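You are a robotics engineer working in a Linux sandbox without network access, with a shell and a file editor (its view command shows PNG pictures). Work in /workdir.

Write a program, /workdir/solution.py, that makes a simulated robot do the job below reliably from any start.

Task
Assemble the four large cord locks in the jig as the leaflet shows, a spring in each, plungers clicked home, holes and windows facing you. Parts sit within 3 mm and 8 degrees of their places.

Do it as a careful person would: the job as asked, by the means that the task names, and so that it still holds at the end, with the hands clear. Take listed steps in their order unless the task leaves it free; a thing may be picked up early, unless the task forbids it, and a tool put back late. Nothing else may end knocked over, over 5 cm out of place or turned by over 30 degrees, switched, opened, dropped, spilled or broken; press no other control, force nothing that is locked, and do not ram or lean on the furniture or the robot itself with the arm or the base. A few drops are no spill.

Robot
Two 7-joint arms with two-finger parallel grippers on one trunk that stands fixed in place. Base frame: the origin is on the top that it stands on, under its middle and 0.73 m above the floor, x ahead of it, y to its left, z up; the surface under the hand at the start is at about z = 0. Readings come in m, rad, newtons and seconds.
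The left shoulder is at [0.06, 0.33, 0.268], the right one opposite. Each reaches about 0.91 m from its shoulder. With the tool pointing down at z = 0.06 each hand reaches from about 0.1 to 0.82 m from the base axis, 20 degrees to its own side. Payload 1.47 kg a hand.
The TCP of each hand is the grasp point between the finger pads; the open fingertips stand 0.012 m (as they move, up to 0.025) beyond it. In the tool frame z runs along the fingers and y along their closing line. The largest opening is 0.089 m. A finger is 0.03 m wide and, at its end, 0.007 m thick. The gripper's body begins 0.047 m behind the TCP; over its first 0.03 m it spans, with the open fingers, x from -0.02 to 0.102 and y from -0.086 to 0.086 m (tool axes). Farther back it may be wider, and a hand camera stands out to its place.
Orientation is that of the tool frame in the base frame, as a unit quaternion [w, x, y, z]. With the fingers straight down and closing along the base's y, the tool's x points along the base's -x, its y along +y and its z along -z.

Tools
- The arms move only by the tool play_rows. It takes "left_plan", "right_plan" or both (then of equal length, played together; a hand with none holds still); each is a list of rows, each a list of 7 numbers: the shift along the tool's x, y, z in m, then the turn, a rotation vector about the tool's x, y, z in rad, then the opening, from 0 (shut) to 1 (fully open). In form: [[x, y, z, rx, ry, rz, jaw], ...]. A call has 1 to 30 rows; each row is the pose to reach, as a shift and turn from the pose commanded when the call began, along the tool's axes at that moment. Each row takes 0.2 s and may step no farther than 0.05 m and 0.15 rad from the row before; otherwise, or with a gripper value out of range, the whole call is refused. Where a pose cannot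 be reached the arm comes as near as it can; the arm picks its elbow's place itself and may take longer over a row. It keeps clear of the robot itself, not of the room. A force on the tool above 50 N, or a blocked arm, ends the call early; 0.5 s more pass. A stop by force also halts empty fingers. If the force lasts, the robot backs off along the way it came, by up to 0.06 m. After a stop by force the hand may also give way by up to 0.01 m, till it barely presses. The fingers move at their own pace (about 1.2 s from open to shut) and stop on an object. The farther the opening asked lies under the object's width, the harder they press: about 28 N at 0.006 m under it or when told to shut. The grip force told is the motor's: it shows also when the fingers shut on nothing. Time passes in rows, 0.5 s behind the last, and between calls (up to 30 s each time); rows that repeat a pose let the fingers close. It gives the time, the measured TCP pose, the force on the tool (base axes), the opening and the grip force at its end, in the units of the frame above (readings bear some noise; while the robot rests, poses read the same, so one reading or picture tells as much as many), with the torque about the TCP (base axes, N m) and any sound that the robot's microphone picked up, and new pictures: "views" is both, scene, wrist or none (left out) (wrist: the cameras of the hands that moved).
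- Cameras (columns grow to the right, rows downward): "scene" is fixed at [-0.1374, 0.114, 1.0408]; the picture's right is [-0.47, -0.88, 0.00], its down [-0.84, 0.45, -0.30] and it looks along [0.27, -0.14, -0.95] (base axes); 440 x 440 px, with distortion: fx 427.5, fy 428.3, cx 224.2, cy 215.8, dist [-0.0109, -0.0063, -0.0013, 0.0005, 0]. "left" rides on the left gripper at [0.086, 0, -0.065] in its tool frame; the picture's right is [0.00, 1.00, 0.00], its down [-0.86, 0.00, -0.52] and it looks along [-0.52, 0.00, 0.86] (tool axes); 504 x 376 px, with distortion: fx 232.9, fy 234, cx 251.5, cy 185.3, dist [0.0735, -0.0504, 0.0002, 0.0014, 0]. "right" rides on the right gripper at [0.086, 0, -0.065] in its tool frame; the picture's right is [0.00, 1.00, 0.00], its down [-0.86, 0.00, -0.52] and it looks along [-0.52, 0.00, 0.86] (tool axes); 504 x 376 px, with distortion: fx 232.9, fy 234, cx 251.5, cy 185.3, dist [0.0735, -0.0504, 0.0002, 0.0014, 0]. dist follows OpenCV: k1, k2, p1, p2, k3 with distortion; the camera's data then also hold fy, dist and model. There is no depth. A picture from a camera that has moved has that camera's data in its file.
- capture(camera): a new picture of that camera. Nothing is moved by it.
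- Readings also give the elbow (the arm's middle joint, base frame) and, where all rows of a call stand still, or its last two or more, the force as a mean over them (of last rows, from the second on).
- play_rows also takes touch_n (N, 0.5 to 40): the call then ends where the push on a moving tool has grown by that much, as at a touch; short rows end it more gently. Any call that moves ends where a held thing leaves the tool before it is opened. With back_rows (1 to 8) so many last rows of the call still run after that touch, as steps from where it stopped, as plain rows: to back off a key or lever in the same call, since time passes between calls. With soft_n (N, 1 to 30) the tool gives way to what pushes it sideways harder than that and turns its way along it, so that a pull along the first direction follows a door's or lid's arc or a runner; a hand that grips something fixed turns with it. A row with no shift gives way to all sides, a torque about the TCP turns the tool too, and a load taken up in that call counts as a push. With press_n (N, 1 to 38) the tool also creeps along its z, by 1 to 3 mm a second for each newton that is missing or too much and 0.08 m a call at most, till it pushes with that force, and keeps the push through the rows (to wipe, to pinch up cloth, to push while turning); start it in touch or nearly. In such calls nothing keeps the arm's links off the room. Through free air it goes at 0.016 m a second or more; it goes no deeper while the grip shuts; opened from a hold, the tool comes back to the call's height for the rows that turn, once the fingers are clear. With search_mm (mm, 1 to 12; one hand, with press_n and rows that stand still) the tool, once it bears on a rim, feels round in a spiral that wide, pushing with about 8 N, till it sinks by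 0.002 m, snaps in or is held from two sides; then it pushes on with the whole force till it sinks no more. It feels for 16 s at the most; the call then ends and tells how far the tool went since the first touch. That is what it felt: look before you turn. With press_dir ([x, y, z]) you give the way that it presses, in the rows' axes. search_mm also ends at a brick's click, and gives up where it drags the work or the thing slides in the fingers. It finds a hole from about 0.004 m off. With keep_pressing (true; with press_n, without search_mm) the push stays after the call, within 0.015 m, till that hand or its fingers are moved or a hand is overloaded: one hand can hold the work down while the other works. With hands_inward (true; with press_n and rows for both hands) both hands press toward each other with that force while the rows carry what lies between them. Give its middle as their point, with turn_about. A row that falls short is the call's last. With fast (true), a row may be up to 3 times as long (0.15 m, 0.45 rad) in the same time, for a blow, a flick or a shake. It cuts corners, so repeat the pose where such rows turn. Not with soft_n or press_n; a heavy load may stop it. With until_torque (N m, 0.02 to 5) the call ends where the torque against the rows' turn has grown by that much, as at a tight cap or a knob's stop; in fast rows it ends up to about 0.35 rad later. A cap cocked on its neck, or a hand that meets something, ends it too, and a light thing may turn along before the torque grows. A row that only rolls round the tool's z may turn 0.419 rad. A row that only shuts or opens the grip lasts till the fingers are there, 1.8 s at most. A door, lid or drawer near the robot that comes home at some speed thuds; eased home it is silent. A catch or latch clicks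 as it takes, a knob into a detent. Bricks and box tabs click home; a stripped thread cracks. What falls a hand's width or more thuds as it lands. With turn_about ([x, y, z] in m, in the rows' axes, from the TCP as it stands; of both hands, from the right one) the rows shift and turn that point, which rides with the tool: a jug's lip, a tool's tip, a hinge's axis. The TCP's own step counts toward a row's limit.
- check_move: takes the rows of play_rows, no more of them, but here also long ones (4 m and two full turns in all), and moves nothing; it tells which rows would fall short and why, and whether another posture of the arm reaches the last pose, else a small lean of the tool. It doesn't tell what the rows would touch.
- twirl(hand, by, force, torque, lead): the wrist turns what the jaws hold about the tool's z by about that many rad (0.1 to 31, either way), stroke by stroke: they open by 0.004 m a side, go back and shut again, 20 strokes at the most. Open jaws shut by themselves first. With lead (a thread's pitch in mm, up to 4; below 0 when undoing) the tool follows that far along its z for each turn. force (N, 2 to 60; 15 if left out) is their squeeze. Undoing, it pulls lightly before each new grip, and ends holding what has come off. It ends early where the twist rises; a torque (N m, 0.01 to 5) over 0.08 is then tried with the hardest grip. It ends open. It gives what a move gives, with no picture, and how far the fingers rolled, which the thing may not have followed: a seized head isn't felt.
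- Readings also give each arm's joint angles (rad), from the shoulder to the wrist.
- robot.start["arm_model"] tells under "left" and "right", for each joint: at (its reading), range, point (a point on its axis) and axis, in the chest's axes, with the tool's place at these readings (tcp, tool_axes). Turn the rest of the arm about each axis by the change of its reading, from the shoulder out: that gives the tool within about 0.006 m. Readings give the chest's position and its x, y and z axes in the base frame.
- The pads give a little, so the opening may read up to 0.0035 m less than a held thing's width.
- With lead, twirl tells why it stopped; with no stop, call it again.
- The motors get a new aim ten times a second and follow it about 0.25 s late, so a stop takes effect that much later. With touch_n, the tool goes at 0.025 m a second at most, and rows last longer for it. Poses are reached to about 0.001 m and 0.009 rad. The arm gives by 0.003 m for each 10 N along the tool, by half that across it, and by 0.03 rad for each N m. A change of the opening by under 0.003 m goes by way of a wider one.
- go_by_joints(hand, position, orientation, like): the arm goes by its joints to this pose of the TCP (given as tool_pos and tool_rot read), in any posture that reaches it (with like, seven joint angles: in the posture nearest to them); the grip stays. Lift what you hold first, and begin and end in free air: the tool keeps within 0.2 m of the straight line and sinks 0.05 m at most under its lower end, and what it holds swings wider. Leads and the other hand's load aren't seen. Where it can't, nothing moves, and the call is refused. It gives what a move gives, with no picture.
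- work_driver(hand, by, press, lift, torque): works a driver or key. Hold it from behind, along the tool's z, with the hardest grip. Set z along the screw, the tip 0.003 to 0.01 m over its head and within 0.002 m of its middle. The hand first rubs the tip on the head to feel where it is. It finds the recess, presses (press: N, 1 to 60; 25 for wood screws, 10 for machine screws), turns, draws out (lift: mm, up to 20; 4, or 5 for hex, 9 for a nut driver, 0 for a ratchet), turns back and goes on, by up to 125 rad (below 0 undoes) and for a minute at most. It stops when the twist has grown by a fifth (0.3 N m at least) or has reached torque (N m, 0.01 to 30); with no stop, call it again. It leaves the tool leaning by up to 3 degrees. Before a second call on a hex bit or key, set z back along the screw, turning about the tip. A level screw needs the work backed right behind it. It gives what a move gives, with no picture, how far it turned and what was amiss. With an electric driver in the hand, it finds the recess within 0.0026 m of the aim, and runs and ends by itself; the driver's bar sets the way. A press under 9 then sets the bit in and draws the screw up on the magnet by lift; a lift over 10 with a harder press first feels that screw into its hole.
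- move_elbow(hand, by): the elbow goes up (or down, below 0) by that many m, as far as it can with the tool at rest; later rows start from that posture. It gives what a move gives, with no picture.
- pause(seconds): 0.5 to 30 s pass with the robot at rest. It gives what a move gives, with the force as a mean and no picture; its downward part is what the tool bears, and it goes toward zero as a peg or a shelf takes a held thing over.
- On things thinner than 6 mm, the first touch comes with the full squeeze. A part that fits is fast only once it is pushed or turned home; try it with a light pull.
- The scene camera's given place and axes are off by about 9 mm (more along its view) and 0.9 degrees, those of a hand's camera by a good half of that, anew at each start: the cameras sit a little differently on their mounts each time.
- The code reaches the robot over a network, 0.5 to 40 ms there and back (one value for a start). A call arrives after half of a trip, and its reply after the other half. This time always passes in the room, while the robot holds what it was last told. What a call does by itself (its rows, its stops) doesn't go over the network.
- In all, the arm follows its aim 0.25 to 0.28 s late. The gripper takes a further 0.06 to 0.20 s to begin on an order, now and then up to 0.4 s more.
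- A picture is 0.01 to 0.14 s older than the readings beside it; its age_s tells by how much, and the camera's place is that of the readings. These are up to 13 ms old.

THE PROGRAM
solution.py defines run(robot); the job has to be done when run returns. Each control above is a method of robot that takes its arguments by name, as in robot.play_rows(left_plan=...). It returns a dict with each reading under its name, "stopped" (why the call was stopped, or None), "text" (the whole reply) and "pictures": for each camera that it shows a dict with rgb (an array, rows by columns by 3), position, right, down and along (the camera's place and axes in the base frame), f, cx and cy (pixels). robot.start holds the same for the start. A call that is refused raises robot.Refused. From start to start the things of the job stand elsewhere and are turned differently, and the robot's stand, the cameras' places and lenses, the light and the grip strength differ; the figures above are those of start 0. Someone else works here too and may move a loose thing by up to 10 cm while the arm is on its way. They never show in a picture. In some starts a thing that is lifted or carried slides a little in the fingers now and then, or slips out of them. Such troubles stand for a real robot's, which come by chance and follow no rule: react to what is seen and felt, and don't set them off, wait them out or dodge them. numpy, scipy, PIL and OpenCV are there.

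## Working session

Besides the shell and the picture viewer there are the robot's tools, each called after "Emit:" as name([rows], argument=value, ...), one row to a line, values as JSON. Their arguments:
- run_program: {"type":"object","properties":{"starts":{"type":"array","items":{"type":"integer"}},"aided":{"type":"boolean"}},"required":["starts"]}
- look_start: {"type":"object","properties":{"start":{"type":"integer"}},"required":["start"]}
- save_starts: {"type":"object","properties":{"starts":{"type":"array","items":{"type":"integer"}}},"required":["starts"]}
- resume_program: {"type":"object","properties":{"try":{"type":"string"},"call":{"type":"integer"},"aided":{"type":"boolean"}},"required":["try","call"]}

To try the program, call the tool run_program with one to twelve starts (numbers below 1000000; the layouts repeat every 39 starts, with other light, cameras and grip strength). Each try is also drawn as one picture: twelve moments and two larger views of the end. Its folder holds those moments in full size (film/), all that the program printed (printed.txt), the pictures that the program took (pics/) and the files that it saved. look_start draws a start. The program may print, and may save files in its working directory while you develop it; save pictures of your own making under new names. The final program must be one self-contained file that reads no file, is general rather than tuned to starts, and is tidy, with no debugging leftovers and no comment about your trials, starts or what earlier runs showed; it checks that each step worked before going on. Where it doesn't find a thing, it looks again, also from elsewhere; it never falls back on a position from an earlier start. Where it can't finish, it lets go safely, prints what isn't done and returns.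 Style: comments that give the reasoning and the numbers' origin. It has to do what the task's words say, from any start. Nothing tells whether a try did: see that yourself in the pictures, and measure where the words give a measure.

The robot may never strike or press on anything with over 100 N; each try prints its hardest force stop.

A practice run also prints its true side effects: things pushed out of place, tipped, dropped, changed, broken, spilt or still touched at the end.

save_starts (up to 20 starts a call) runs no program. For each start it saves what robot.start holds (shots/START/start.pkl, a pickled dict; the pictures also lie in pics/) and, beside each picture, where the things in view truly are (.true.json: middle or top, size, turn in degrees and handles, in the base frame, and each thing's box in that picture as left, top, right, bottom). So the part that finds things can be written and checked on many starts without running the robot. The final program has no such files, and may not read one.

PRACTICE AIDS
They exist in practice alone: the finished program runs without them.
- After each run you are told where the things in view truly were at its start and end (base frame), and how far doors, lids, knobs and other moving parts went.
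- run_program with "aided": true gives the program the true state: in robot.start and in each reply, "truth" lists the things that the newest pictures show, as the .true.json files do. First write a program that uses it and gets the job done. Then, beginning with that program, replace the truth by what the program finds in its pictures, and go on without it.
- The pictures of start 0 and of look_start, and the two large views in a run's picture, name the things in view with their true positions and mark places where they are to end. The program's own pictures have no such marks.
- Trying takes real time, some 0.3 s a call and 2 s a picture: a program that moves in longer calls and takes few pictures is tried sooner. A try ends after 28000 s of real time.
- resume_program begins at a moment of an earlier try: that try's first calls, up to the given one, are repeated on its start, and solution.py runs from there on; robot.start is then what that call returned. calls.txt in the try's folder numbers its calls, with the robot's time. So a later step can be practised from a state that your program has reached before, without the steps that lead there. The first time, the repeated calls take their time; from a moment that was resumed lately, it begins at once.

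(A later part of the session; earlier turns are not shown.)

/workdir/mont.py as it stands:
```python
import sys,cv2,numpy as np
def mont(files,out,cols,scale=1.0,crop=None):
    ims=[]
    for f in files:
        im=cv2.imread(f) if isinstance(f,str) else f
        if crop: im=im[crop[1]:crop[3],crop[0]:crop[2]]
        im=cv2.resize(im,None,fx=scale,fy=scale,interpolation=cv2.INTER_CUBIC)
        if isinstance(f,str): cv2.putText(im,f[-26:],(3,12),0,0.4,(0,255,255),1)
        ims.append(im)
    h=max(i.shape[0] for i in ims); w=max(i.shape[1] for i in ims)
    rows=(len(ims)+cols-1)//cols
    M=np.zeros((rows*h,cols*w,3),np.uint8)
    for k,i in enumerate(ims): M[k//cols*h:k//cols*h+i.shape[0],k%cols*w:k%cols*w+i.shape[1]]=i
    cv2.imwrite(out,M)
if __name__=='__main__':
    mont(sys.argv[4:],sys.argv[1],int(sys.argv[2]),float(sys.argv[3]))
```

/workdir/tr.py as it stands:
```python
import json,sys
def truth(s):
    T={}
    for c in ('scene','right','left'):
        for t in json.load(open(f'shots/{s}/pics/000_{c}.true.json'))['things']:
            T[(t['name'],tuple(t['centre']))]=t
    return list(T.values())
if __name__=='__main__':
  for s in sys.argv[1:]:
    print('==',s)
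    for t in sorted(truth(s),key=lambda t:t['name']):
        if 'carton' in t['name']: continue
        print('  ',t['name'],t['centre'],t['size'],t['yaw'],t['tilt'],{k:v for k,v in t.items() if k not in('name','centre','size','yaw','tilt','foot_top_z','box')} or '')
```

View /workdir/v/a.png

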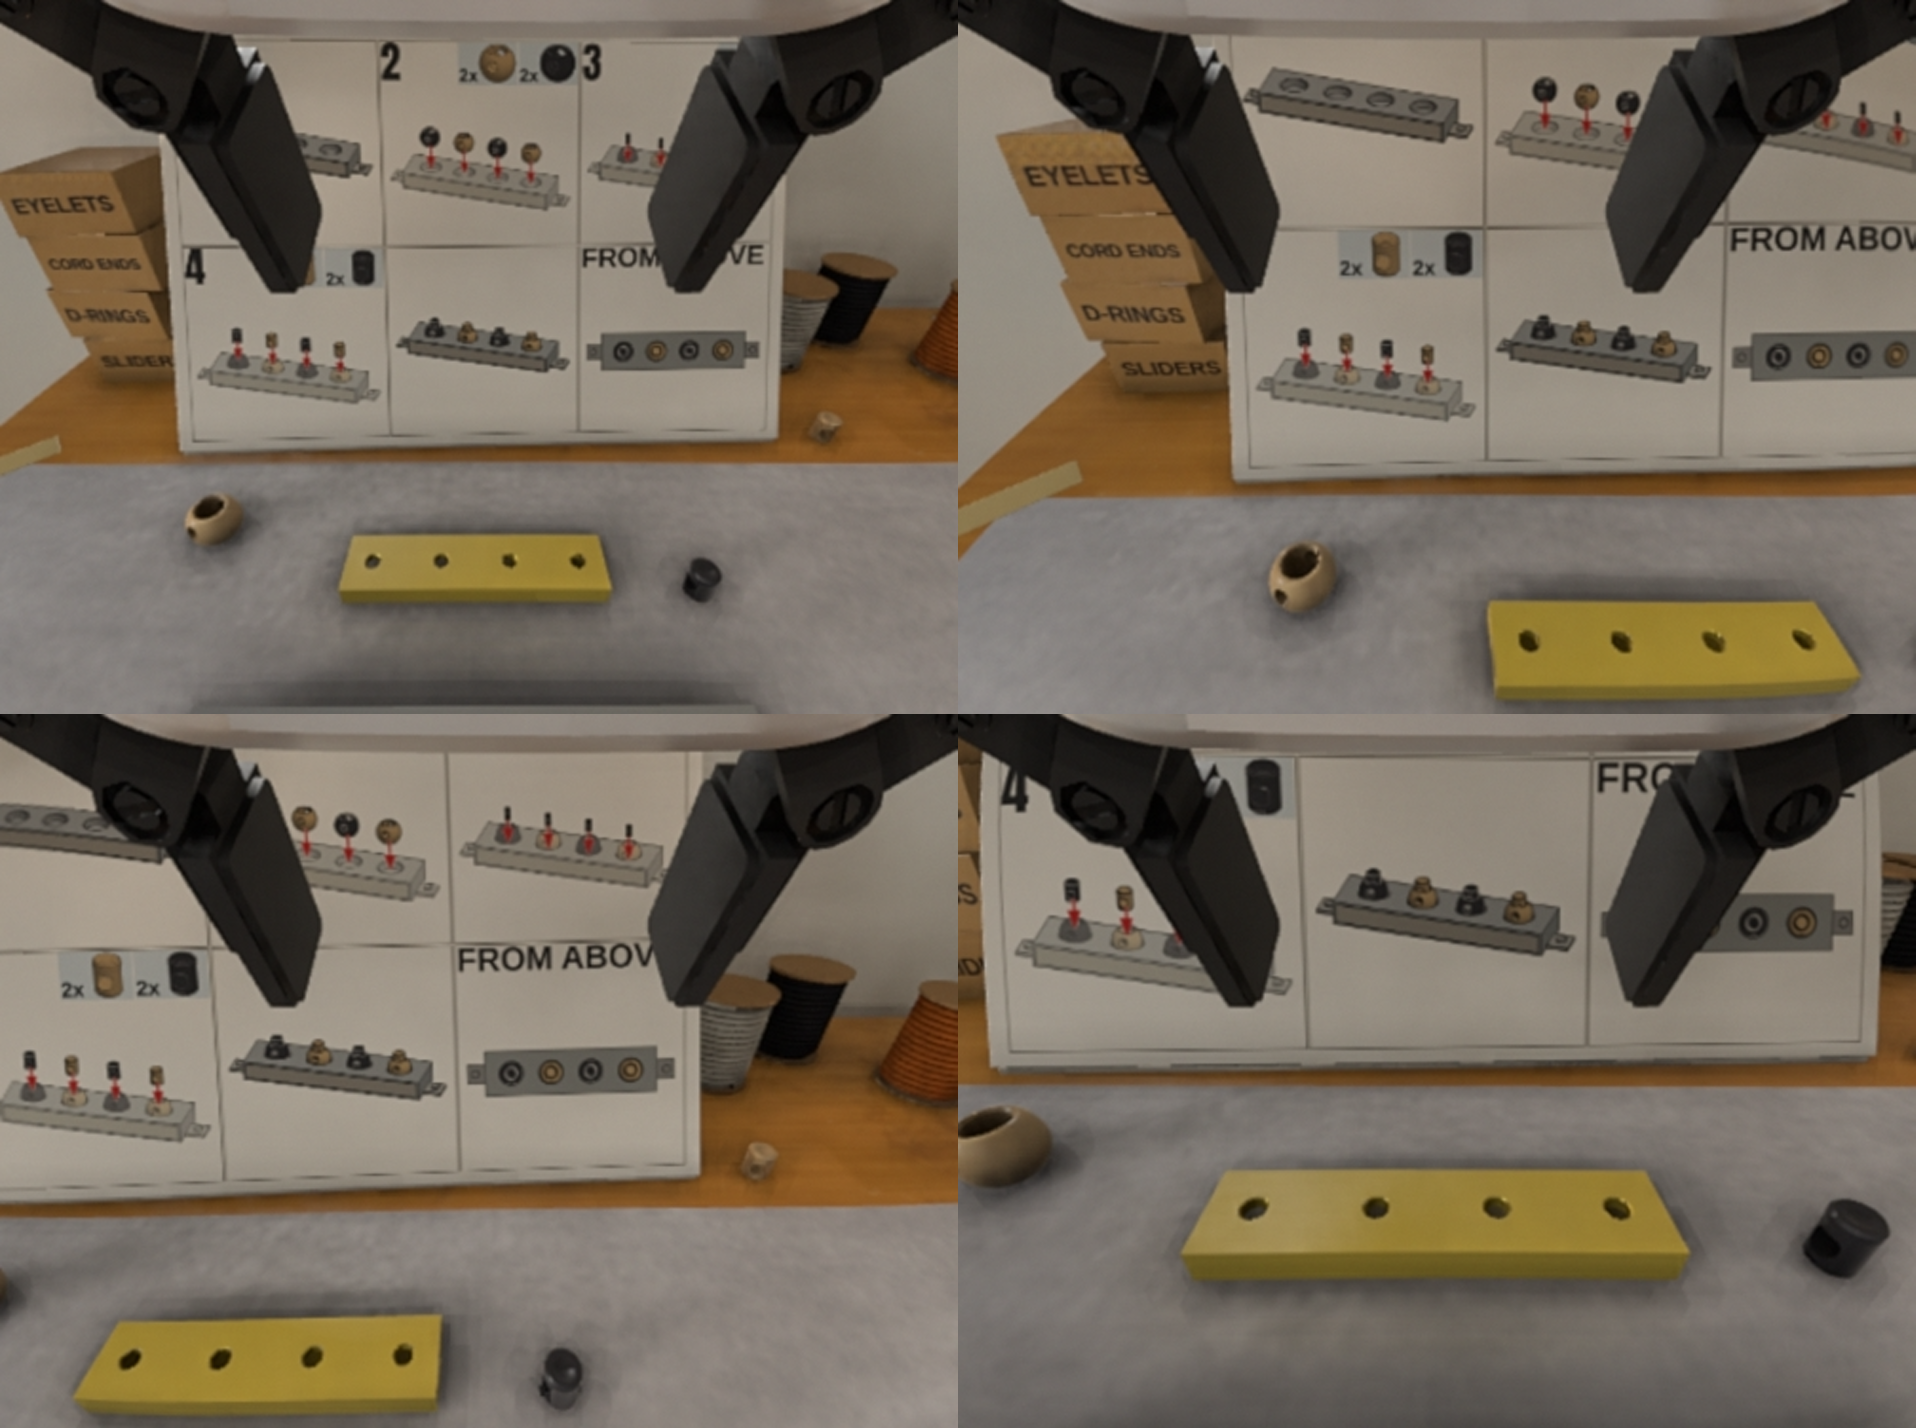

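View /workdir/v/b.png

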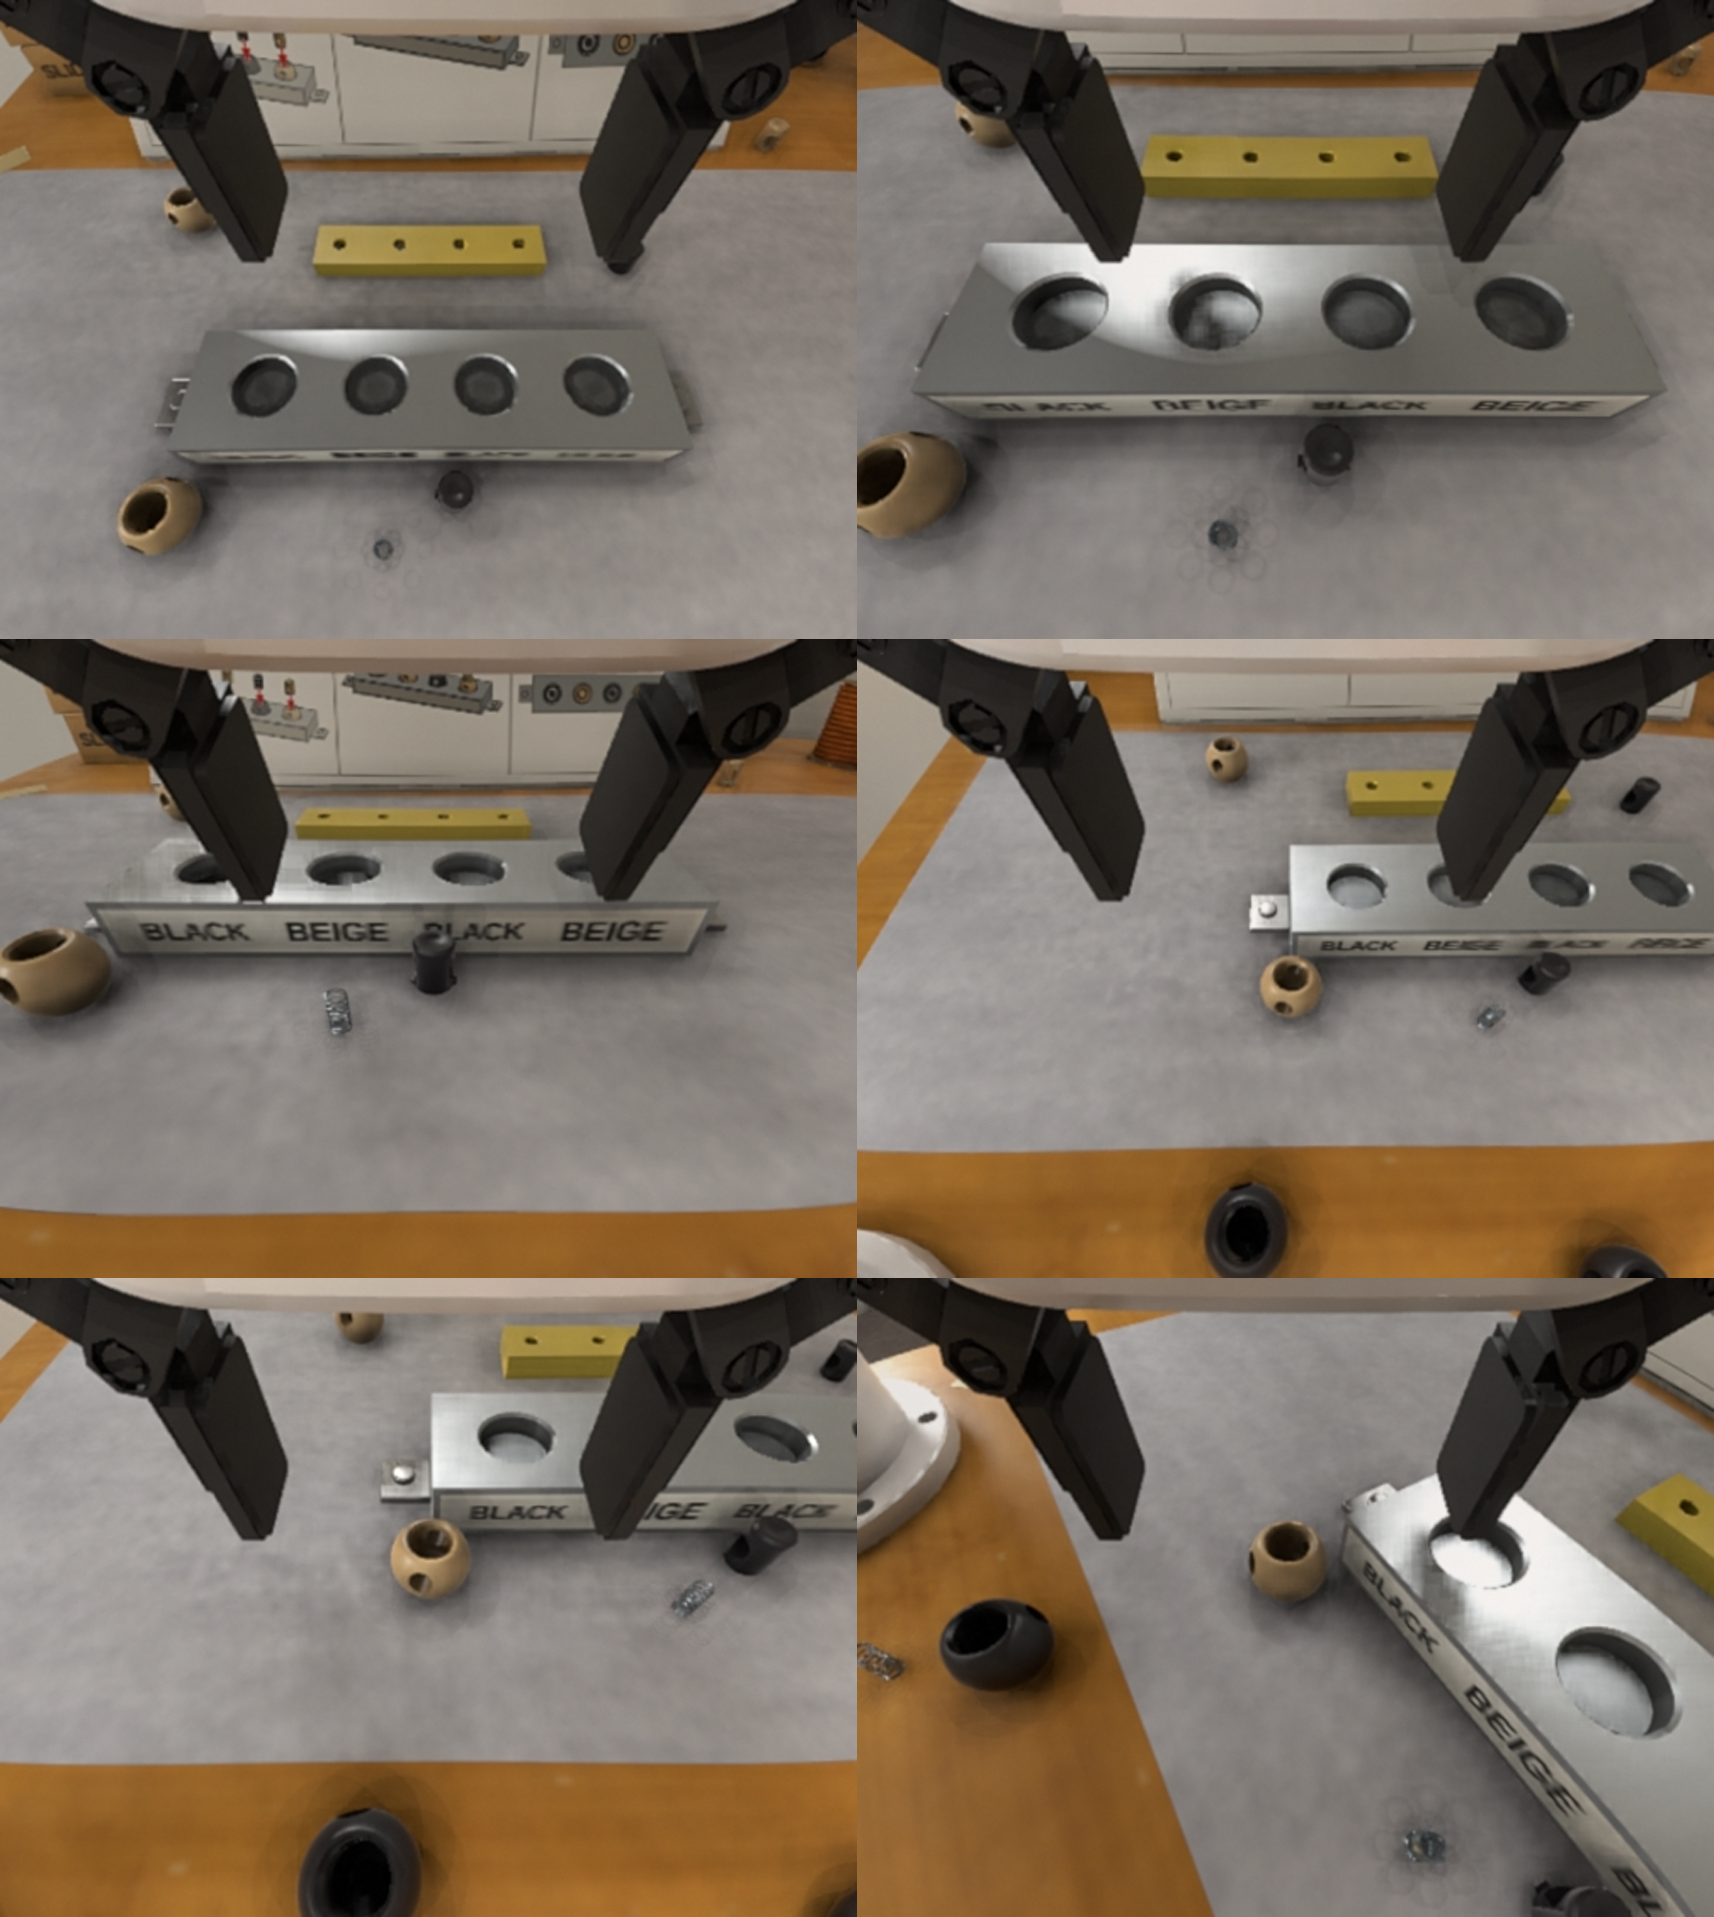

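View /workdir/v/c.png

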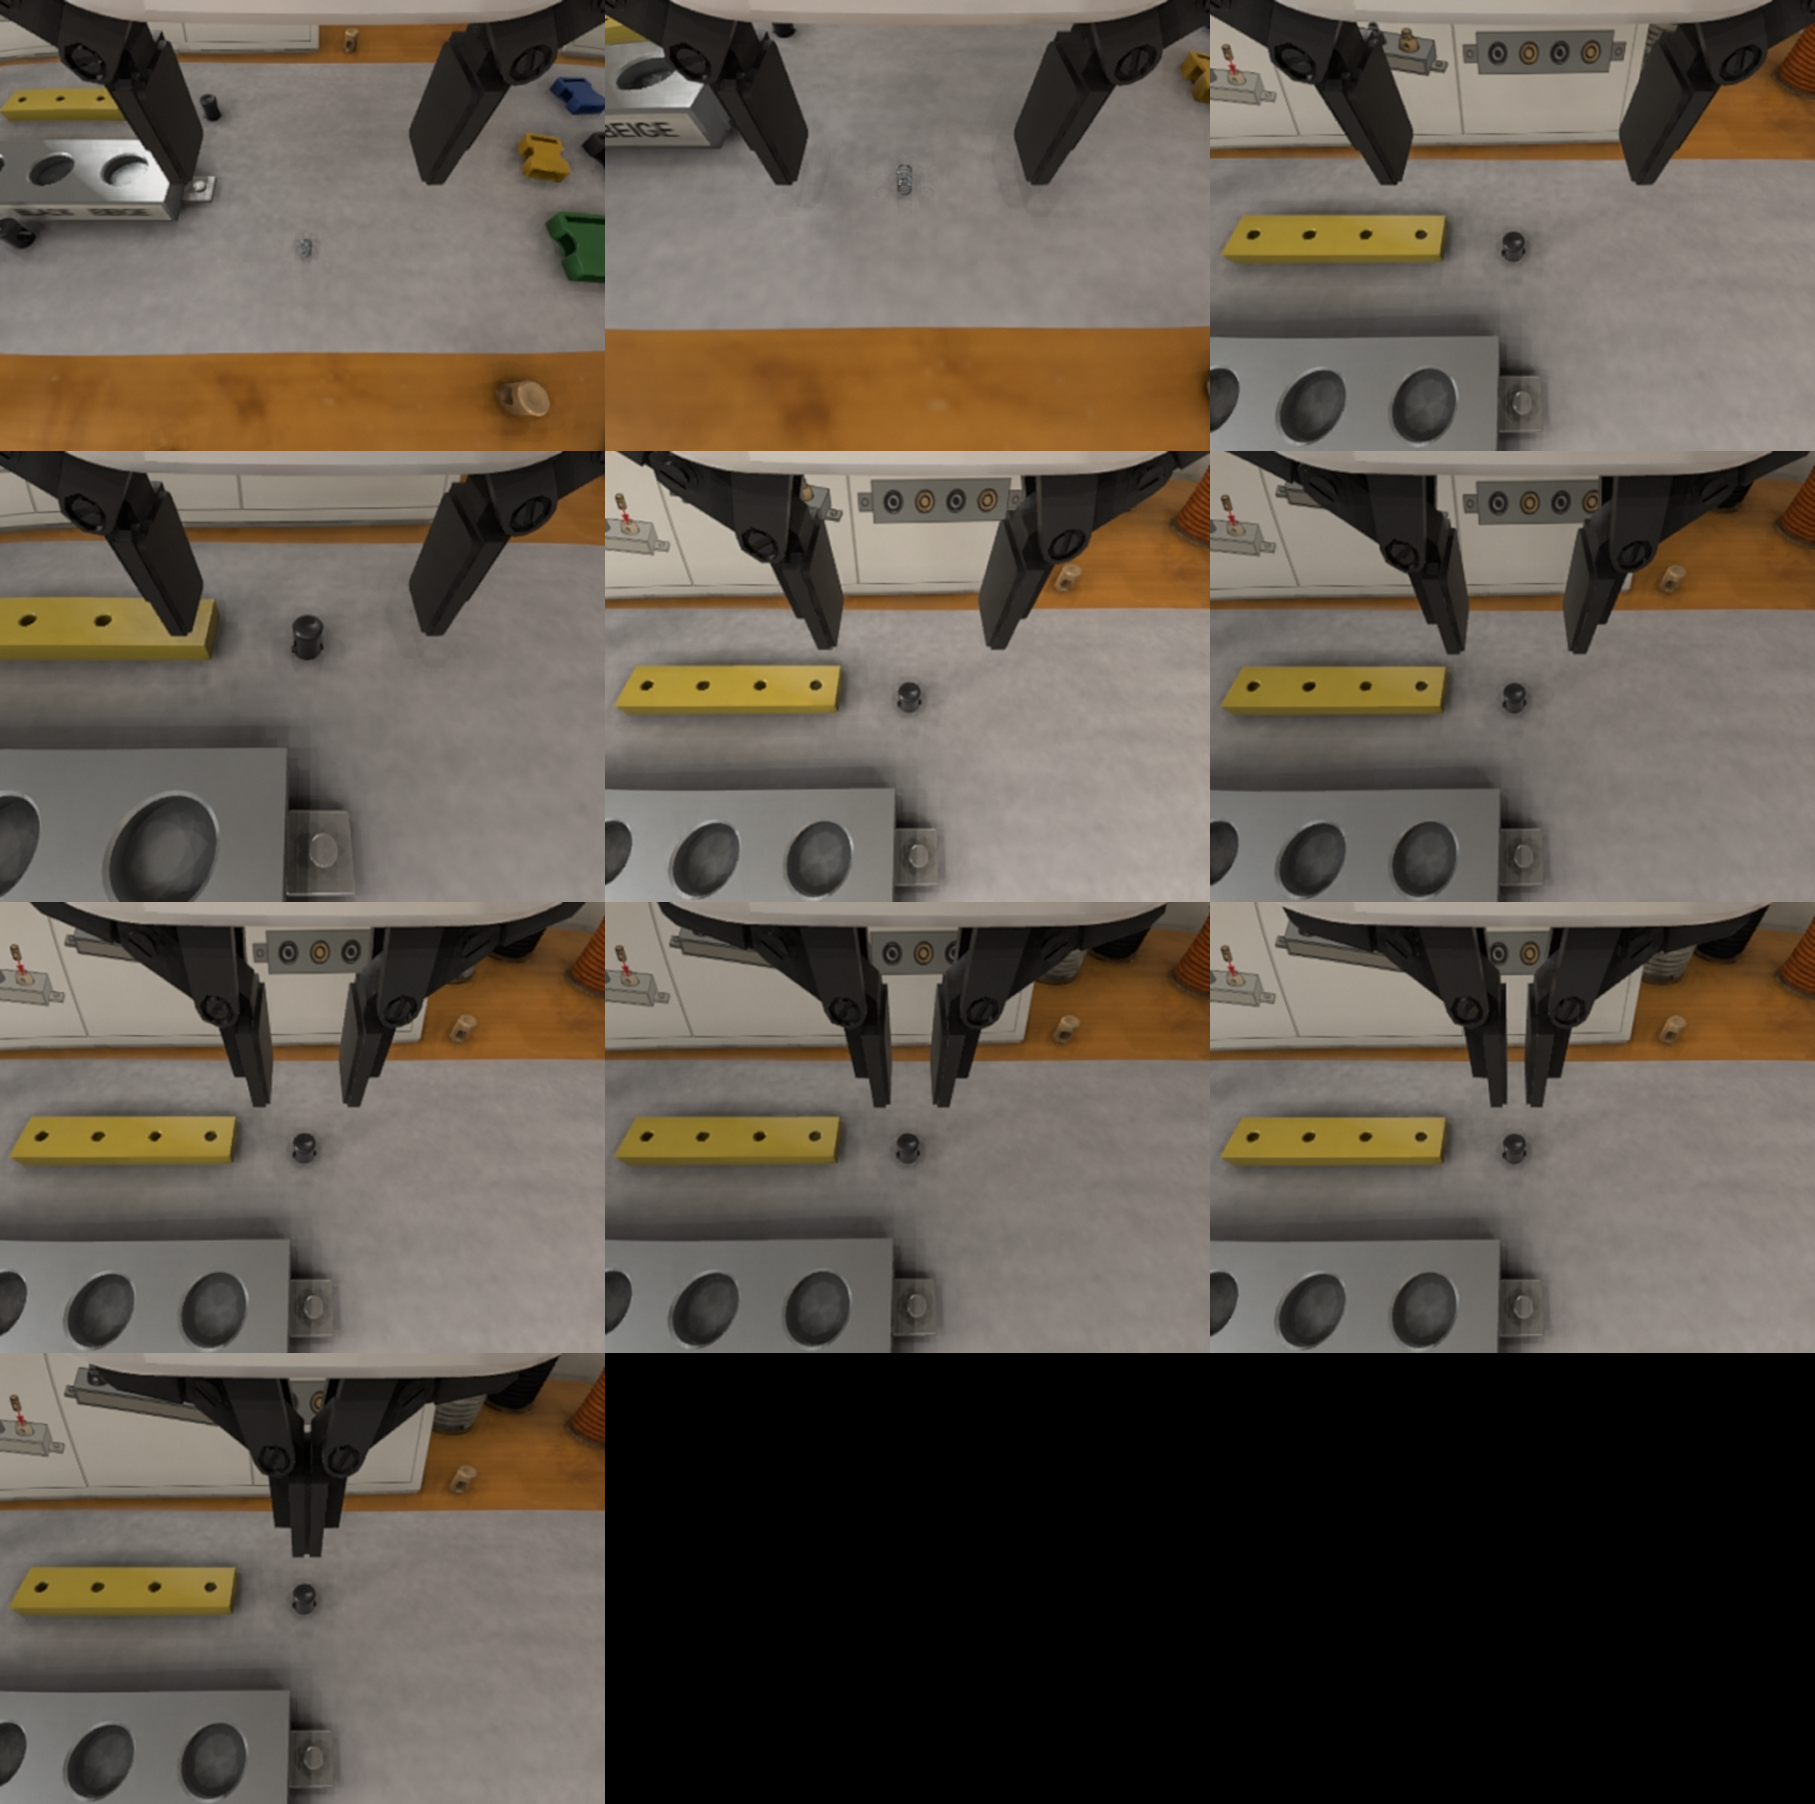

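```bash
cd /workdir
cat > base.py <<'E'
import numpy as np, cv2, pickle, time
from scipy.spatial.transform import Rotation as Rot
np.set_printoptions(suppress=True,precision=4,linewidth=200)
def quat2R(q): return Rot.from_quat([q[1],q[2],q[3],q[0]]).as_matrix()
def R2quat(R):
    q=Rot.from_matrix(R).as_quat(); return [float(q[3]),float(q[0]),float(q[1]),float(q[2])]
def Rz(a): return Rot.from_rotvec([0,0,a]).as_matrix()
def Ry(a): return Rot.from_rotvec([0,a,0]).as_matrix()
def Rx(a): return Rot.from_rotvec([a,0,0]).as_matrix()
DOWN=np.diag([-1.,1,-1])
def down(yaw=0,pitch=0): return Rz(np.radians(yaw))@Ry(-np.radians(pitch))@DOWN
class Bot:
    def __init__(s,robot):
        s.r=robot; s.last=dict(robot.start); s.jaw={h:min(1,robot.start[h+'_opening']/0.0888) for h in('left','right')}; s.log=[]
        s.cmd={h:s.pose(h) for h in s.jaw}
    def pose(s,h): return np.array(s.last[h+'_tool_pos']),quat2R(s.last[h+'_tool_rot'])
    def up(s,rep):
        s.last.update(rep); return rep
    def show(s,h,tag,rep):
        p,R=s.cmd[h]; p1,R1=s.pose(h)
        extra={k:v for k,v in rep.items() if not k.startswith(('left','right','chest')) and k not in('text','t','truth','pictures') and v}
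        print(tag,h[0],p1,'e',np.round((p1-p)*1000,1),np.round(np.degrees(Rot.from_matrix(R1@R.T).as_rotvec()),1),'F',rep[h+'_wrist_force'],'o',rep[h+'_opening'],rep[h+'_grip_force'],'t',rep['t'],extra or '')
    def go(s,h,p=None,R=None,jaw=None,step=0.045,hold=0,quiet=False,**kw):
        p0,R0=s.cmd[h]
        if R is None: R=R0
        if p is None: p=p0
        p=np.array(p,float)
        if jaw is not None: s.jaw[h]=jaw
        d=R0.T@(p-p0); w=Rot.from_matrix(R0.T@R).as_rotvec()
        n=int(max(1,np.ceil(np.linalg.norm(d)/step),np.ceil(np.linalg.norm(w)/0.14)))
        if n+hold>30:
            s.go(h,p0+R0@d/2,R0@Rot.from_rotvec(w/2).as_matrix(),step=step,**kw); return s.go(h,p,R,step=step,hold=hold,**kw)
        rows=[[*map(float,d*(k+1)/n),*map(float,w*(k+1)/n),s.jaw[h]] for k in range(n)]
        rows+=[rows[-1]]*hold
        rep=s.up(s.r.play_rows(**{h+'_plan':rows},**kw))
        s.cmd[h]=(p,R)
        if not quiet: s.show(h,'go',rep)
        if rep['stopped'] or 'press_n' in kw: s.cmd[h]=s.pose(h)
        return rep
    def pause(s,h,t=0.5):
        rep=s.up(s.r.pause(seconds=t)); s.show(h,'pause',rep); return rep
    def snap(s,cam,tag=''):
        rep=s.r.capture(camera=cam); s.log.append((tag,cam,{k:v for k,v in {**s.last,**rep}.items()})); return rep
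    def save(s): pickle.dump(s.log,open('log.pkl','wb'))
    def look(s,h,tgt,yaw,elev,dist,pitch,tag=''):
        R=down(yaw,pitch); a=np.radians(yaw); e=np.radians(elev)
        cam=np.array(tgt)+dist*np.array([-np.cos(a)*np.cos(e),-np.sin(a)*np.cos(e),np.sin(e)])
        s.go(h,cam-R@[0.086,0,-0.065],R,hold=4); return s.snap(h,tag)
E
cat > ex.py <<'E'
def run(robot):
    b=Bot(robot)
    h='right'
    b.go(h,[0.28,0.07,0.15],down(0))
    for k in range(4): b.pause(h)
    b.go(h,[0.28,-0.12,0.05],down(0),jaw=0)
    for k in range(3): b.pause(h)
    for j in (0,0.2,0.4,1):
        b.go(h,[0.30,-0.14,0.035],down(0),jaw=j,hold=3)
        r=b.go(h,[0.30,-0.14,0.005],step=0.002,touch_n=3); b.pause(h)
        if j==0: print(r['text'])
        b.go(h,[0.30,-0.14,0.035],down(0),hold=3)
    b.go(h,[0.28,-0.12,0.08],down(0),jaw=0.5)
    b.go(h,[0.28,0.07,0.07],down(90-180),jaw=0,hold=3)
    b.go(h,[0.28,0.07,0.03],step=0.002,touch_n=3); b.pause(h)
    b.go(h,[0.28,0.07,0.1],jaw=1)
    for yaw,el,d,p in[(0,60,0.18,0),(-45,60,0.18,0),(-90,60,0.18,0),(-135,70,0.18,0),(35,60,0.18,0),(0,90,0.18,-20),(0,40,0.18,15)]:
        b.look(h,[0.29,0.07,0.025],yaw,el,d,p,'jig')
    b.go(h,[0.22,0.16,0.12],down(0))
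    b.look(h,[0.215,0.179,0.011],-16,45,0.075,25,'shell')
    b.look(h,[0.215,0.179,0.011],30,45,0.075,25,'shell')
    b.look(h,[0.215,0.179,0.011],-16,89,0.09,-10,'shell')
    b.go(h,[0.22,0.0,0.15],down(0))
    b.go(h,[0.33,-0.05,0.12],down(-84))
    b.look(h,[0.351,-0.046,0.01],-84,40,0.085,20,'pl')
    b.look(h,[0.351,-0.046,0.01],-45,40,0.075,25,'pl')
    b.look(h,[0.351,-0.046,0.01],6,40,0.085,20,'pl')
    b.go(h,[0.33,-0.1,0.12],down(0))
    b.look(h,[0.467,-0.182,0.01],-19,35,0.1,15,'pl')
    b.go(h,[0.33,-0.1,0.12],down(0))
    b.look(h,[0.212,-0.13,0.007],0,35,0.06,30,'sp')
    b.go(h,[0.33,-0.1,0.12],down(0))
    b.save()
E
cat base.py ex.py > solution.py
```

```text
(no output)
```

Emit:
run_program(starts=[0], aided=true)

```text
start 0: the program ran to its end; ended at 97 s after 66 calls; force stops 1, the hardest at 50 N; side effects: none; picture: runs/005_start0/film.png
truly, at the start (base frame, m): large lock shell middle [0.104, 0.074, 0.011], turned 163.0 degrees; large lock shell middle [0.387, 0.218, 0.011], turned 64.0 degrees; large lock shell middle [0.123, 0.195, 0.011], turned 102.0 degrees; large lock shell middle [0.215, 0.179, 0.011], turned -106.0 degrees; lock spring middle [0.212, -0.13, 0.007], turned 121.0 degrees; large lock plunger middle [0.351, -0.046, 0.01], turned 6.0 degrees; large lock plunger middle [0.128, -0.235, 0.01], turned -15.0 degrees; large lock plunger middle [0.222, 0.06, 0.01], turned -4.0 degrees; large lock plunger middle [0.467, -0.182, 0.01], turned 71.0 degrees; stock carton middle [0.585, 0.353, 0.147], turned -85.0 degrees; stock carton middle [0.585, 0.347, 0.105], turned -89.0 degrees; stock carton middle [0.585, 0.353, 0.063], turned -93.0 degrees; cord lock leaflet middle [0.55, 0.067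, 0.133], turned -88.0 degrees; spring block middle [0.36, 0.07, 0.006], turned -90.0 degrees; stock carton middle [0.585, 0.347, 0.021], turned -88.0 degrees; cord spool middle [0.575, -0.2, 0.038], turned -160.0 degrees
truly, at the end (base frame, m): large lock shell middle [0.104, 0.074, 0.011], turned 163.0 degrees; lock spring middle [0.202, 0.089, 0.007], turned -134.0 degrees; large lock shell middle [0.387, 0.218, 0.011], turned 64.0 degrees; large lock shell middle [0.123, 0.195, 0.011], turned 102.0 degrees; large lock shell middle [0.215, 0.179, 0.011], turned -106.0 degrees; lock spring middle [0.212, -0.13, 0.007], turned 121.0 degrees; large lock plunger middle [0.351, -0.046, 0.01], turned 6.0 degrees; large lock plunger middle [0.128, -0.235, 0.01], turned -15.0 degrees; large lock plunger middle [0.222, 0.06, 0.01], turned -4.0 degrees; large lock plunger middle [0.467, -0.182, 0.01], turned 71.0 degrees; spring block middle [0.36, 0.07, 0.006], turned -90.0 degrees; stock carton middle [0.585, 0.353, 0.147], turned -85.0 degrees; stock carton middle [0.585, 0.347, 0.105], turned -89.0 degrees; yellow buckle body middle [0.294, -0.32, 0.006], turned -104.0 degrees; stock carton middle [0.585, 0.353, 0.063], turned -93.0 degrees; green buckle body middle [0.213, -0.317, 0.006], turned -95.0 degrees
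[ 0.  -0.1 -0.3] F [0.5, 0.6, -1.3] o 0.0888 0.1 t 63.0 
go r [0.3495 0.0705 0.1141] e [ 0.9  0.5 -0.4] [ 0.3 -0.1  0.3] F [-0.1, 0.0, 0.2] o 0.0888 0.1 t 65.6 
go r [0.2529 0.0702 0.0985] e [ 0.9  0.2 -1.7] [ 0.1 -0.4 -0.1] F [-1.1, -0.7, 0.4] o 0.0888 0.0 t 68.0 
go r [0.2191 0.1597 0.1175] e [-0.9 -0.3 -2.5] [ 0.2 -0.5 -0.2] F [-0.2, 0.0, -0.4] o 0.0888 0.0 t 69.2 
go r [0.2663 0.1672 0.0418] e [0.9 2.6 0.3] [ 0.3 -0.4  0.3] F [0.9, 0.2, 1.2] o 0.0888 0.2 t 71.3 
go r [0.2605 0.2047 0.0425] e [ 0.1 -0.5  1. ] [ 0.  -0.5  0. ] F [-0.1, 0.8, 0.2] o 0.0888 0.1 t 73.9 
go r [0.2853 0.1628 0.0274] e [1.2 3.6 5.4] [ 0.2 -0.2 -0.3] F [-0.5, 1.8, 10.2] o 0.0861 0.0 t 76.9 
go r [0.2765 0.138  0.0359] e [  56.5  138.  -114.1] [  1.2   8.9 -14.3] F [0.7, 0.9, 0.1] o 0.089 0.0 t 77.9 {'stopped': 'stopped in row 3 (right hand): the force on the tool passed its limit at 50 N (the readings are from after the stop); the commanded pose is now the measured one', 'stops so far': '1, the hardest at 50 N', 'stopped in row 3 (right hand)': 'the force on the tool passed its limit at 50 N (the readings are from after the stop); the commanded pose is now the measured one'}
go r [ 0.3311 -0.051   0.1197] e [ 1.1 -1.  -0.3] [ 0.2  0.  -0.5] F [0.0, 0.9, -1.1] o 0.089 0.0 t 80.3 {'stops so far': '1, the hardest at 50 N'}
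go r [ 0.3538 -0.0846  0.0312] e [-1.2 -0.9 -1.8] [ 0.  -0.1 -0.3] F [0.5, 0.1, -0.7] o 0.089 0.0 t 82.2 {'stops so far': '1, the hardest at 50 N'}
go r [ 0.3843 -0.0819  0.0355] e [-0.6 -2.  -0.1] [-0.  -0.1 -0.3] F [0.5, 0.0, 0.5] o 0.089 0.1 t 84.6 {'stops so far': '1, the hardest at 50 N'}
go r [ 0.3874 -0.0424  0.0335] e [-1.3 -0.4  0.5] [-0.1 -0.3 -0.2] F [0.2, -1.4, 0.1] o 0.089 0.1 t 87.4 {'stops so far': '1, the hardest at 50 N'}
go r [ 0.3304 -0.1008  0.1211] e [ 0.4 -0.8  1.1] [ 0.1 -0.5 -0.1] F [-0.9, -0.3, 0.4] o 0.089 0.2 t 88.7 {'stops so far': '1, the hardest at 50 N'}
go r [ 0.4844 -0.1856  0.0272] e [0.4 2.3 0.4] [ 0.1 -0.   0.4] F [-4.9, 0.1, 0.5] o 0.089 0.9 t 91.0 {'stops so far': '1, the hardest at 50 N'}
go r [ 0.3285 -0.1009  0.1208] e [-1.5 -0.9  0.8] [-0.1 -0.2 -0.2] F [0.2, 1.0, 0.3] o 0.089 0.1 t 92.7 {'stops so far': '1, the hardest at 50 N'}
go r [ 0.2699 -0.1309  0.028 ] e [ 0.1 -0.9 -0.1] [ 0.2  0.1 -0.3] F [-0.3, -0.2, 0.0] o 0.089 0.0 t 95.8 {'stops so far': '1, the hardest at 50 N'}
go r [ 0.3281 -0.1002  0.1237] e [-1.9 -0.2  3.7] [ 0.   0.1 -0.1] F [-0.9, 0.7, 0.4] o 0.089 0.0 t 97.3 {'stops so far': '1, the hardest at 50 N'}
```

```bash
cd /workdir; grep -v '^left\|^chest' runs/005_start0/printed.txt | head -48 | cut -c1-330; python3 -c "
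from mont import *
import pickle
L=pickle.load(open('runs/005_start0/log.pkl','rb'))
I=[]
for t,c,r in L:
    if t=='jig': continue
    p=r['pictures'][c]; im=p['rgb'][::-1,::-1,::-1]
    X={'shell':[0.215,0.179,0.011],'pl':[0.351,-0.046,0.01] if len(I)<6 else [0.467,-0.182,0.01],'sp':[0.212,-0.13,0.007]}[t]
    d=X-p['position']; u=503-(p['cx']+p['f']*d@p['right']/(d@p['along'])); v=375-(p['cy']+p['f']*d@p['down']/(d@p['along']))
    w=55 if t=='shell' else 40
    c=im[int(v)-w:int(v)+w,int(u)-w:int(u)+w]
    I.append(cv2.resize((255*(c/255.)**0.6).astype('uint8'),(440,440),interpolation=cv2.INTER_CUBIC))
mont(I,'v/a.png',4)
"
```

```text
go r [0.2807 0.0725 0.1525] e [0.7 2.5 2.5] [0. 0. 0.] F [-1.0, -1.4, 0.3] o 0.0888 0.1 t 1.7 
pause r [0.2811 0.0721 0.1527] e [1.1 2.1 2.7] [0. 0. 0.] F [0.0, -0.1, -0.5] o 0.0888 0.0 t 2.8 
pause r [0.2811 0.0721 0.1527] e [1.1 2.1 2.7] [0. 0. 0.] F [0.0, -0.6, -0.1] o 0.0888 0.2 t 3.8 
pause r [0.2812 0.0721 0.1527] e [1.2 2.1 2.7] [0. 0. 0.] F [-0.1, 0.4, 0.1] o 0.0888 0.1 t 4.8 
pause r [0.2811 0.0721 0.1527] e [1.1 2.1 2.7] [0. 0. 0.] F [-0.3, 0.2, 0.5] o 0.0888 0.1 t 5.9 
go r [ 0.2798 -0.1198  0.0506] e [-0.2  0.2  0.6] [0.3 0.1 0.2] F [-0.1, 0.1, 0.5] o 0.0 8.3 t 7.4 
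pause r [ 0.2797 -0.1193  0.0507] e [-0.3  0.7  0.7] [0.2 0.1 0.2] F [0.6, 0.4, 0.5] o 0.0 22.8 t 8.5 
pause r [ 0.2796 -0.1193  0.0507] e [-0.4  0.7  0.7] [0.2 0.1 0.2] F [0.4, 0.0, 0.1] o 0.0 23.1 t 9.5 
pause r [ 0.2796 -0.1193  0.0507] e [-0.4  0.7  0.7] [0.2 0.1 0.2] F [0.3, 0.0, 1.2] o 0.0 22.6 t 10.5 
go r [ 0.2996 -0.1394  0.0346] e [-0.4  0.6 -0.4] [0.2 0.1 0.2] F [-0.3, 0.0, -0.2] o 0.0 22.4 t 11.9 
go r [ 0.3002 -0.1389  0.0244] e [ 0.2  1.1 19.4] [0.2 0.1 0.2] F [0.7, 0.9, -0.1] o 0.0 22.4 t 13.9 {'stopped': "stopped in row 8 (right hand): the force on the tool changed by as much as was asked; the commanded pose now lies on the row's line, as far along as the tool got", 'stopped in row 8 (right hand)': "the force on the t
pause r [ 0.3002 -0.1389  0.0244] e [0. 0. 0.] [0. 0. 0.] F [0.2, 0.8, -0.5] o 0.0 23.0 t 15.0 
t: 13.9
right_tool_pos: [0.3002, -0.1389, 0.0244]
right_tool_rot: [-0.001, -0.002, 1.0, 0.002]
right_wrist_force: [0.7, 0.9, -0.1]
right_moment: [-0.01, 0.0, 0.02]
right_opening: 0.0
right_grip_force: 22.4
right_joint angles: [0.637, -0.056, 0.037, 2.833, 0.016, 0.365, -2.487]
right_elbow: [0.0891, -0.3061, 0.5636]
right joints allow a turn about the tool's z of: [5.585, -0.524]
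stopped in row 8 (right hand): the force on the tool changed by as much as was asked; the commanded pose now lies on the row's line, as far along as the tool got
go r [ 0.2993 -0.1405  0.0351] e [-0.7 -0.5  0.1] [ 0.  -0.3 -0.3] F [0.2, 0.3, 0.0] o 0.0 23.1 t 16.3 
go r [ 0.2991 -0.1407  0.0349] e [-0.9 -0.7 -0.1] [-0.3 -0.2 -0.3] F [0.1, -1.2, -0.5] o 0.018 0.0 t 18.1 
go r [ 0.2994 -0.1404  0.0255] e [-0.6 -0.4 20.5] [-0.3 -0.2 -0.3] F [0.5, -0.2, 0.2] o 0.018 0.0 t 20.1 {'stopped': "stopped in row 7 (right hand): the force on the tool changed by as much as was asked; the commanded pose now lies on the row's line, as far along as the tool got", 'stopped in row 7 (right hand)': "the force on t
pause r [ 0.2994 -0.1404  0.0255] e [0. 0. 0.] [0. 0. 0.] F [0.0, 0.6, 1.2] o 0.018 0.0 t 21.1 
go r [ 0.2999 -0.1407  0.0352] e [-0.1 -0.7  0.2] [-0.1  0.3  0.2] F [-0.7, 0.0, 0.4] o 0.018 0.0 t 22.4 
go r [ 0.3001 -0.1405  0.0352] e [ 0.1 -0.5  0.2] [0.2 0.1 0.2] F [0.4, -0.2, 0.3] o 0.036 0.1 t 24.2 
go r [ 0.2995 -0.1398  0.0247] e [-0.5  0.2 19.7] [0.2 0.1 0.3] F [0.8, 0.3, 1.8] o 0.036 0.1 t 26.2 {'stopped': "stopped in row 7 (right hand): the force on the tool changed by as much as was asked; the commanded pose now lies on the row's line, as far along as the tool got", 'stopped in row 7 (right hand)': "the force on the t
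pause r [ 0.3004 -0.1403  0.0246] e [ 0.9 -0.5 -0.1] [-0.   0.  -0.1] F [0.4, -0.2, 0.5] o 0.036 0.3 t 27.2 
go r [ 0.3006 -0.1421  0.0341] e [ 0.6 -2.1 -0.9] [ 0.2  0.1 -0.3] F [0.5, 0.7, -0.3] o 0.036 0.2 t 28.6 
go r [ 0.3006 -0.142   0.0341] e [ 0.6 -2.  -0.9] [ 0.2  0.1 -0.3] F [-0.4, 0.3, 0.5] o 0.0889 0.1 t 30.7 
go r [ 0.3009 -0.1409  0.0125] e [ 0.9 -0.9  7.5] [ 0.1  0.1 -0.3] F [-0.2, 0.2, 0.1] o 0.0889 0.2 t 33.8 {'stopped': "stopped in row 13 (right hand): the force on the tool changed by as much as was asked; the commanded pose now lies on the row's line, as far along as the tool got", 'stopped in row 13 (right hand)': "the force o
pause r [ 0.3009 -0.141   0.0125] e [ 0.  -0.1  0. ] [0. 0. 0.] F [0.0, -0.2, 1.2] o 0.0889 0.2 t 34.9 
go r [ 0.2996 -0.1408  0.0342] e [-0.4 -0.8 -0.8] [-0.1 -0.3  0.2] F [-0.3, -0.4, -0.2] o 0.0889 0.0 t 36.2 
go r [ 0.2796 -0.1227  0.0773] e [-0.4 -2.7 -2.7] [-0.3  0.   0.1] F [0.0, 0.8, -0.3] o 0.0446 0.1 t 37.2 
go r [0.2801 0.0684 0.0701] e [ 0.1 -1.6  0.1] [-0.3  0.2  0.2] F [0.0, -0.2, 0.8] o 0.0 20.5 t 40.7 
go r [0.2788 0.0701 0.0485] e [-1.2  0.1 18.5] [-0.3  0.2  0.2] F [0.2, 0.4, 0.0] o 0.0 20.1 t 43.7 {'stopped': "stopped in row 12 (right hand): the force on the tool changed by as much as was asked; the commanded pose now lies on the row's line, as far along as the tool got", 'stopped in row 12 (right hand)': "the force on the 
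pause r [0.2789 0.07   0.0485] e [ 0.1 -0.1  0. ] [0. 0. 0.] F [0.4, 0.4, -0.2] o 0.0 20.8 t 44.7 
go r [0.2808 0.0704 0.1013] e [0.8 0.4 1.3] [ 0.2 -0.2  0. ] F [0.3, -1.4, 0.0] o 0.048 0.0 t 45.7 
go r [0.2857 0.0697 0.116 ] e [-0.3 -0.3  0.1] [ 0.2 -0.2 -0.1] F [-0.3, -0.2, -0.1] o 0.0888 0.1 t 49.4 
go r [0.288  0.0728 0.1161] e [ 0.8 -0.   0.2] [ 0.1 -0.4 -0. ] F [0.7, 1.1, 0.1] o 0.0888 0.0 t 52.0 
go r [0.2899 0.0745 0.1155] e [-0.1  0.5 -0.4] [ 0.2 -0.5 -0.2] F [-0.1, -0.6, 0.2] o 0.0888 0.1 t 54.6 
go r [0.2735 0.0534 0.1304] e [0.8 0.7 1.3] [ 0.2 -0.4 -0.2] F [0.0, 0.2, 0.5] o 0.0888 0.0 t 57.2 
go r [0.2867 0.067  0.1158] e [-0.  -0.7 -0.1] [ 0.  -0.1 -0.3] F [0.5, 0.6, -1.3] o 0.0888 0.1 t 63.0 
go r [0.3495 0.0705 0.1141] e [ 0.9  0.5 -0.4] [ 0.3 -0.1  0.3] F [-0.1, 0.0, 0.2] o 0.0888 0.1 t 65.6 
go r [0.2529 0.0702 0.0985] e [ 0.9  0.2 -1.7] [ 0.1 -0.4 -0.1] F [-1.1, -0.7, 0.4] o 0.0888 0.0 t 68.0 
```

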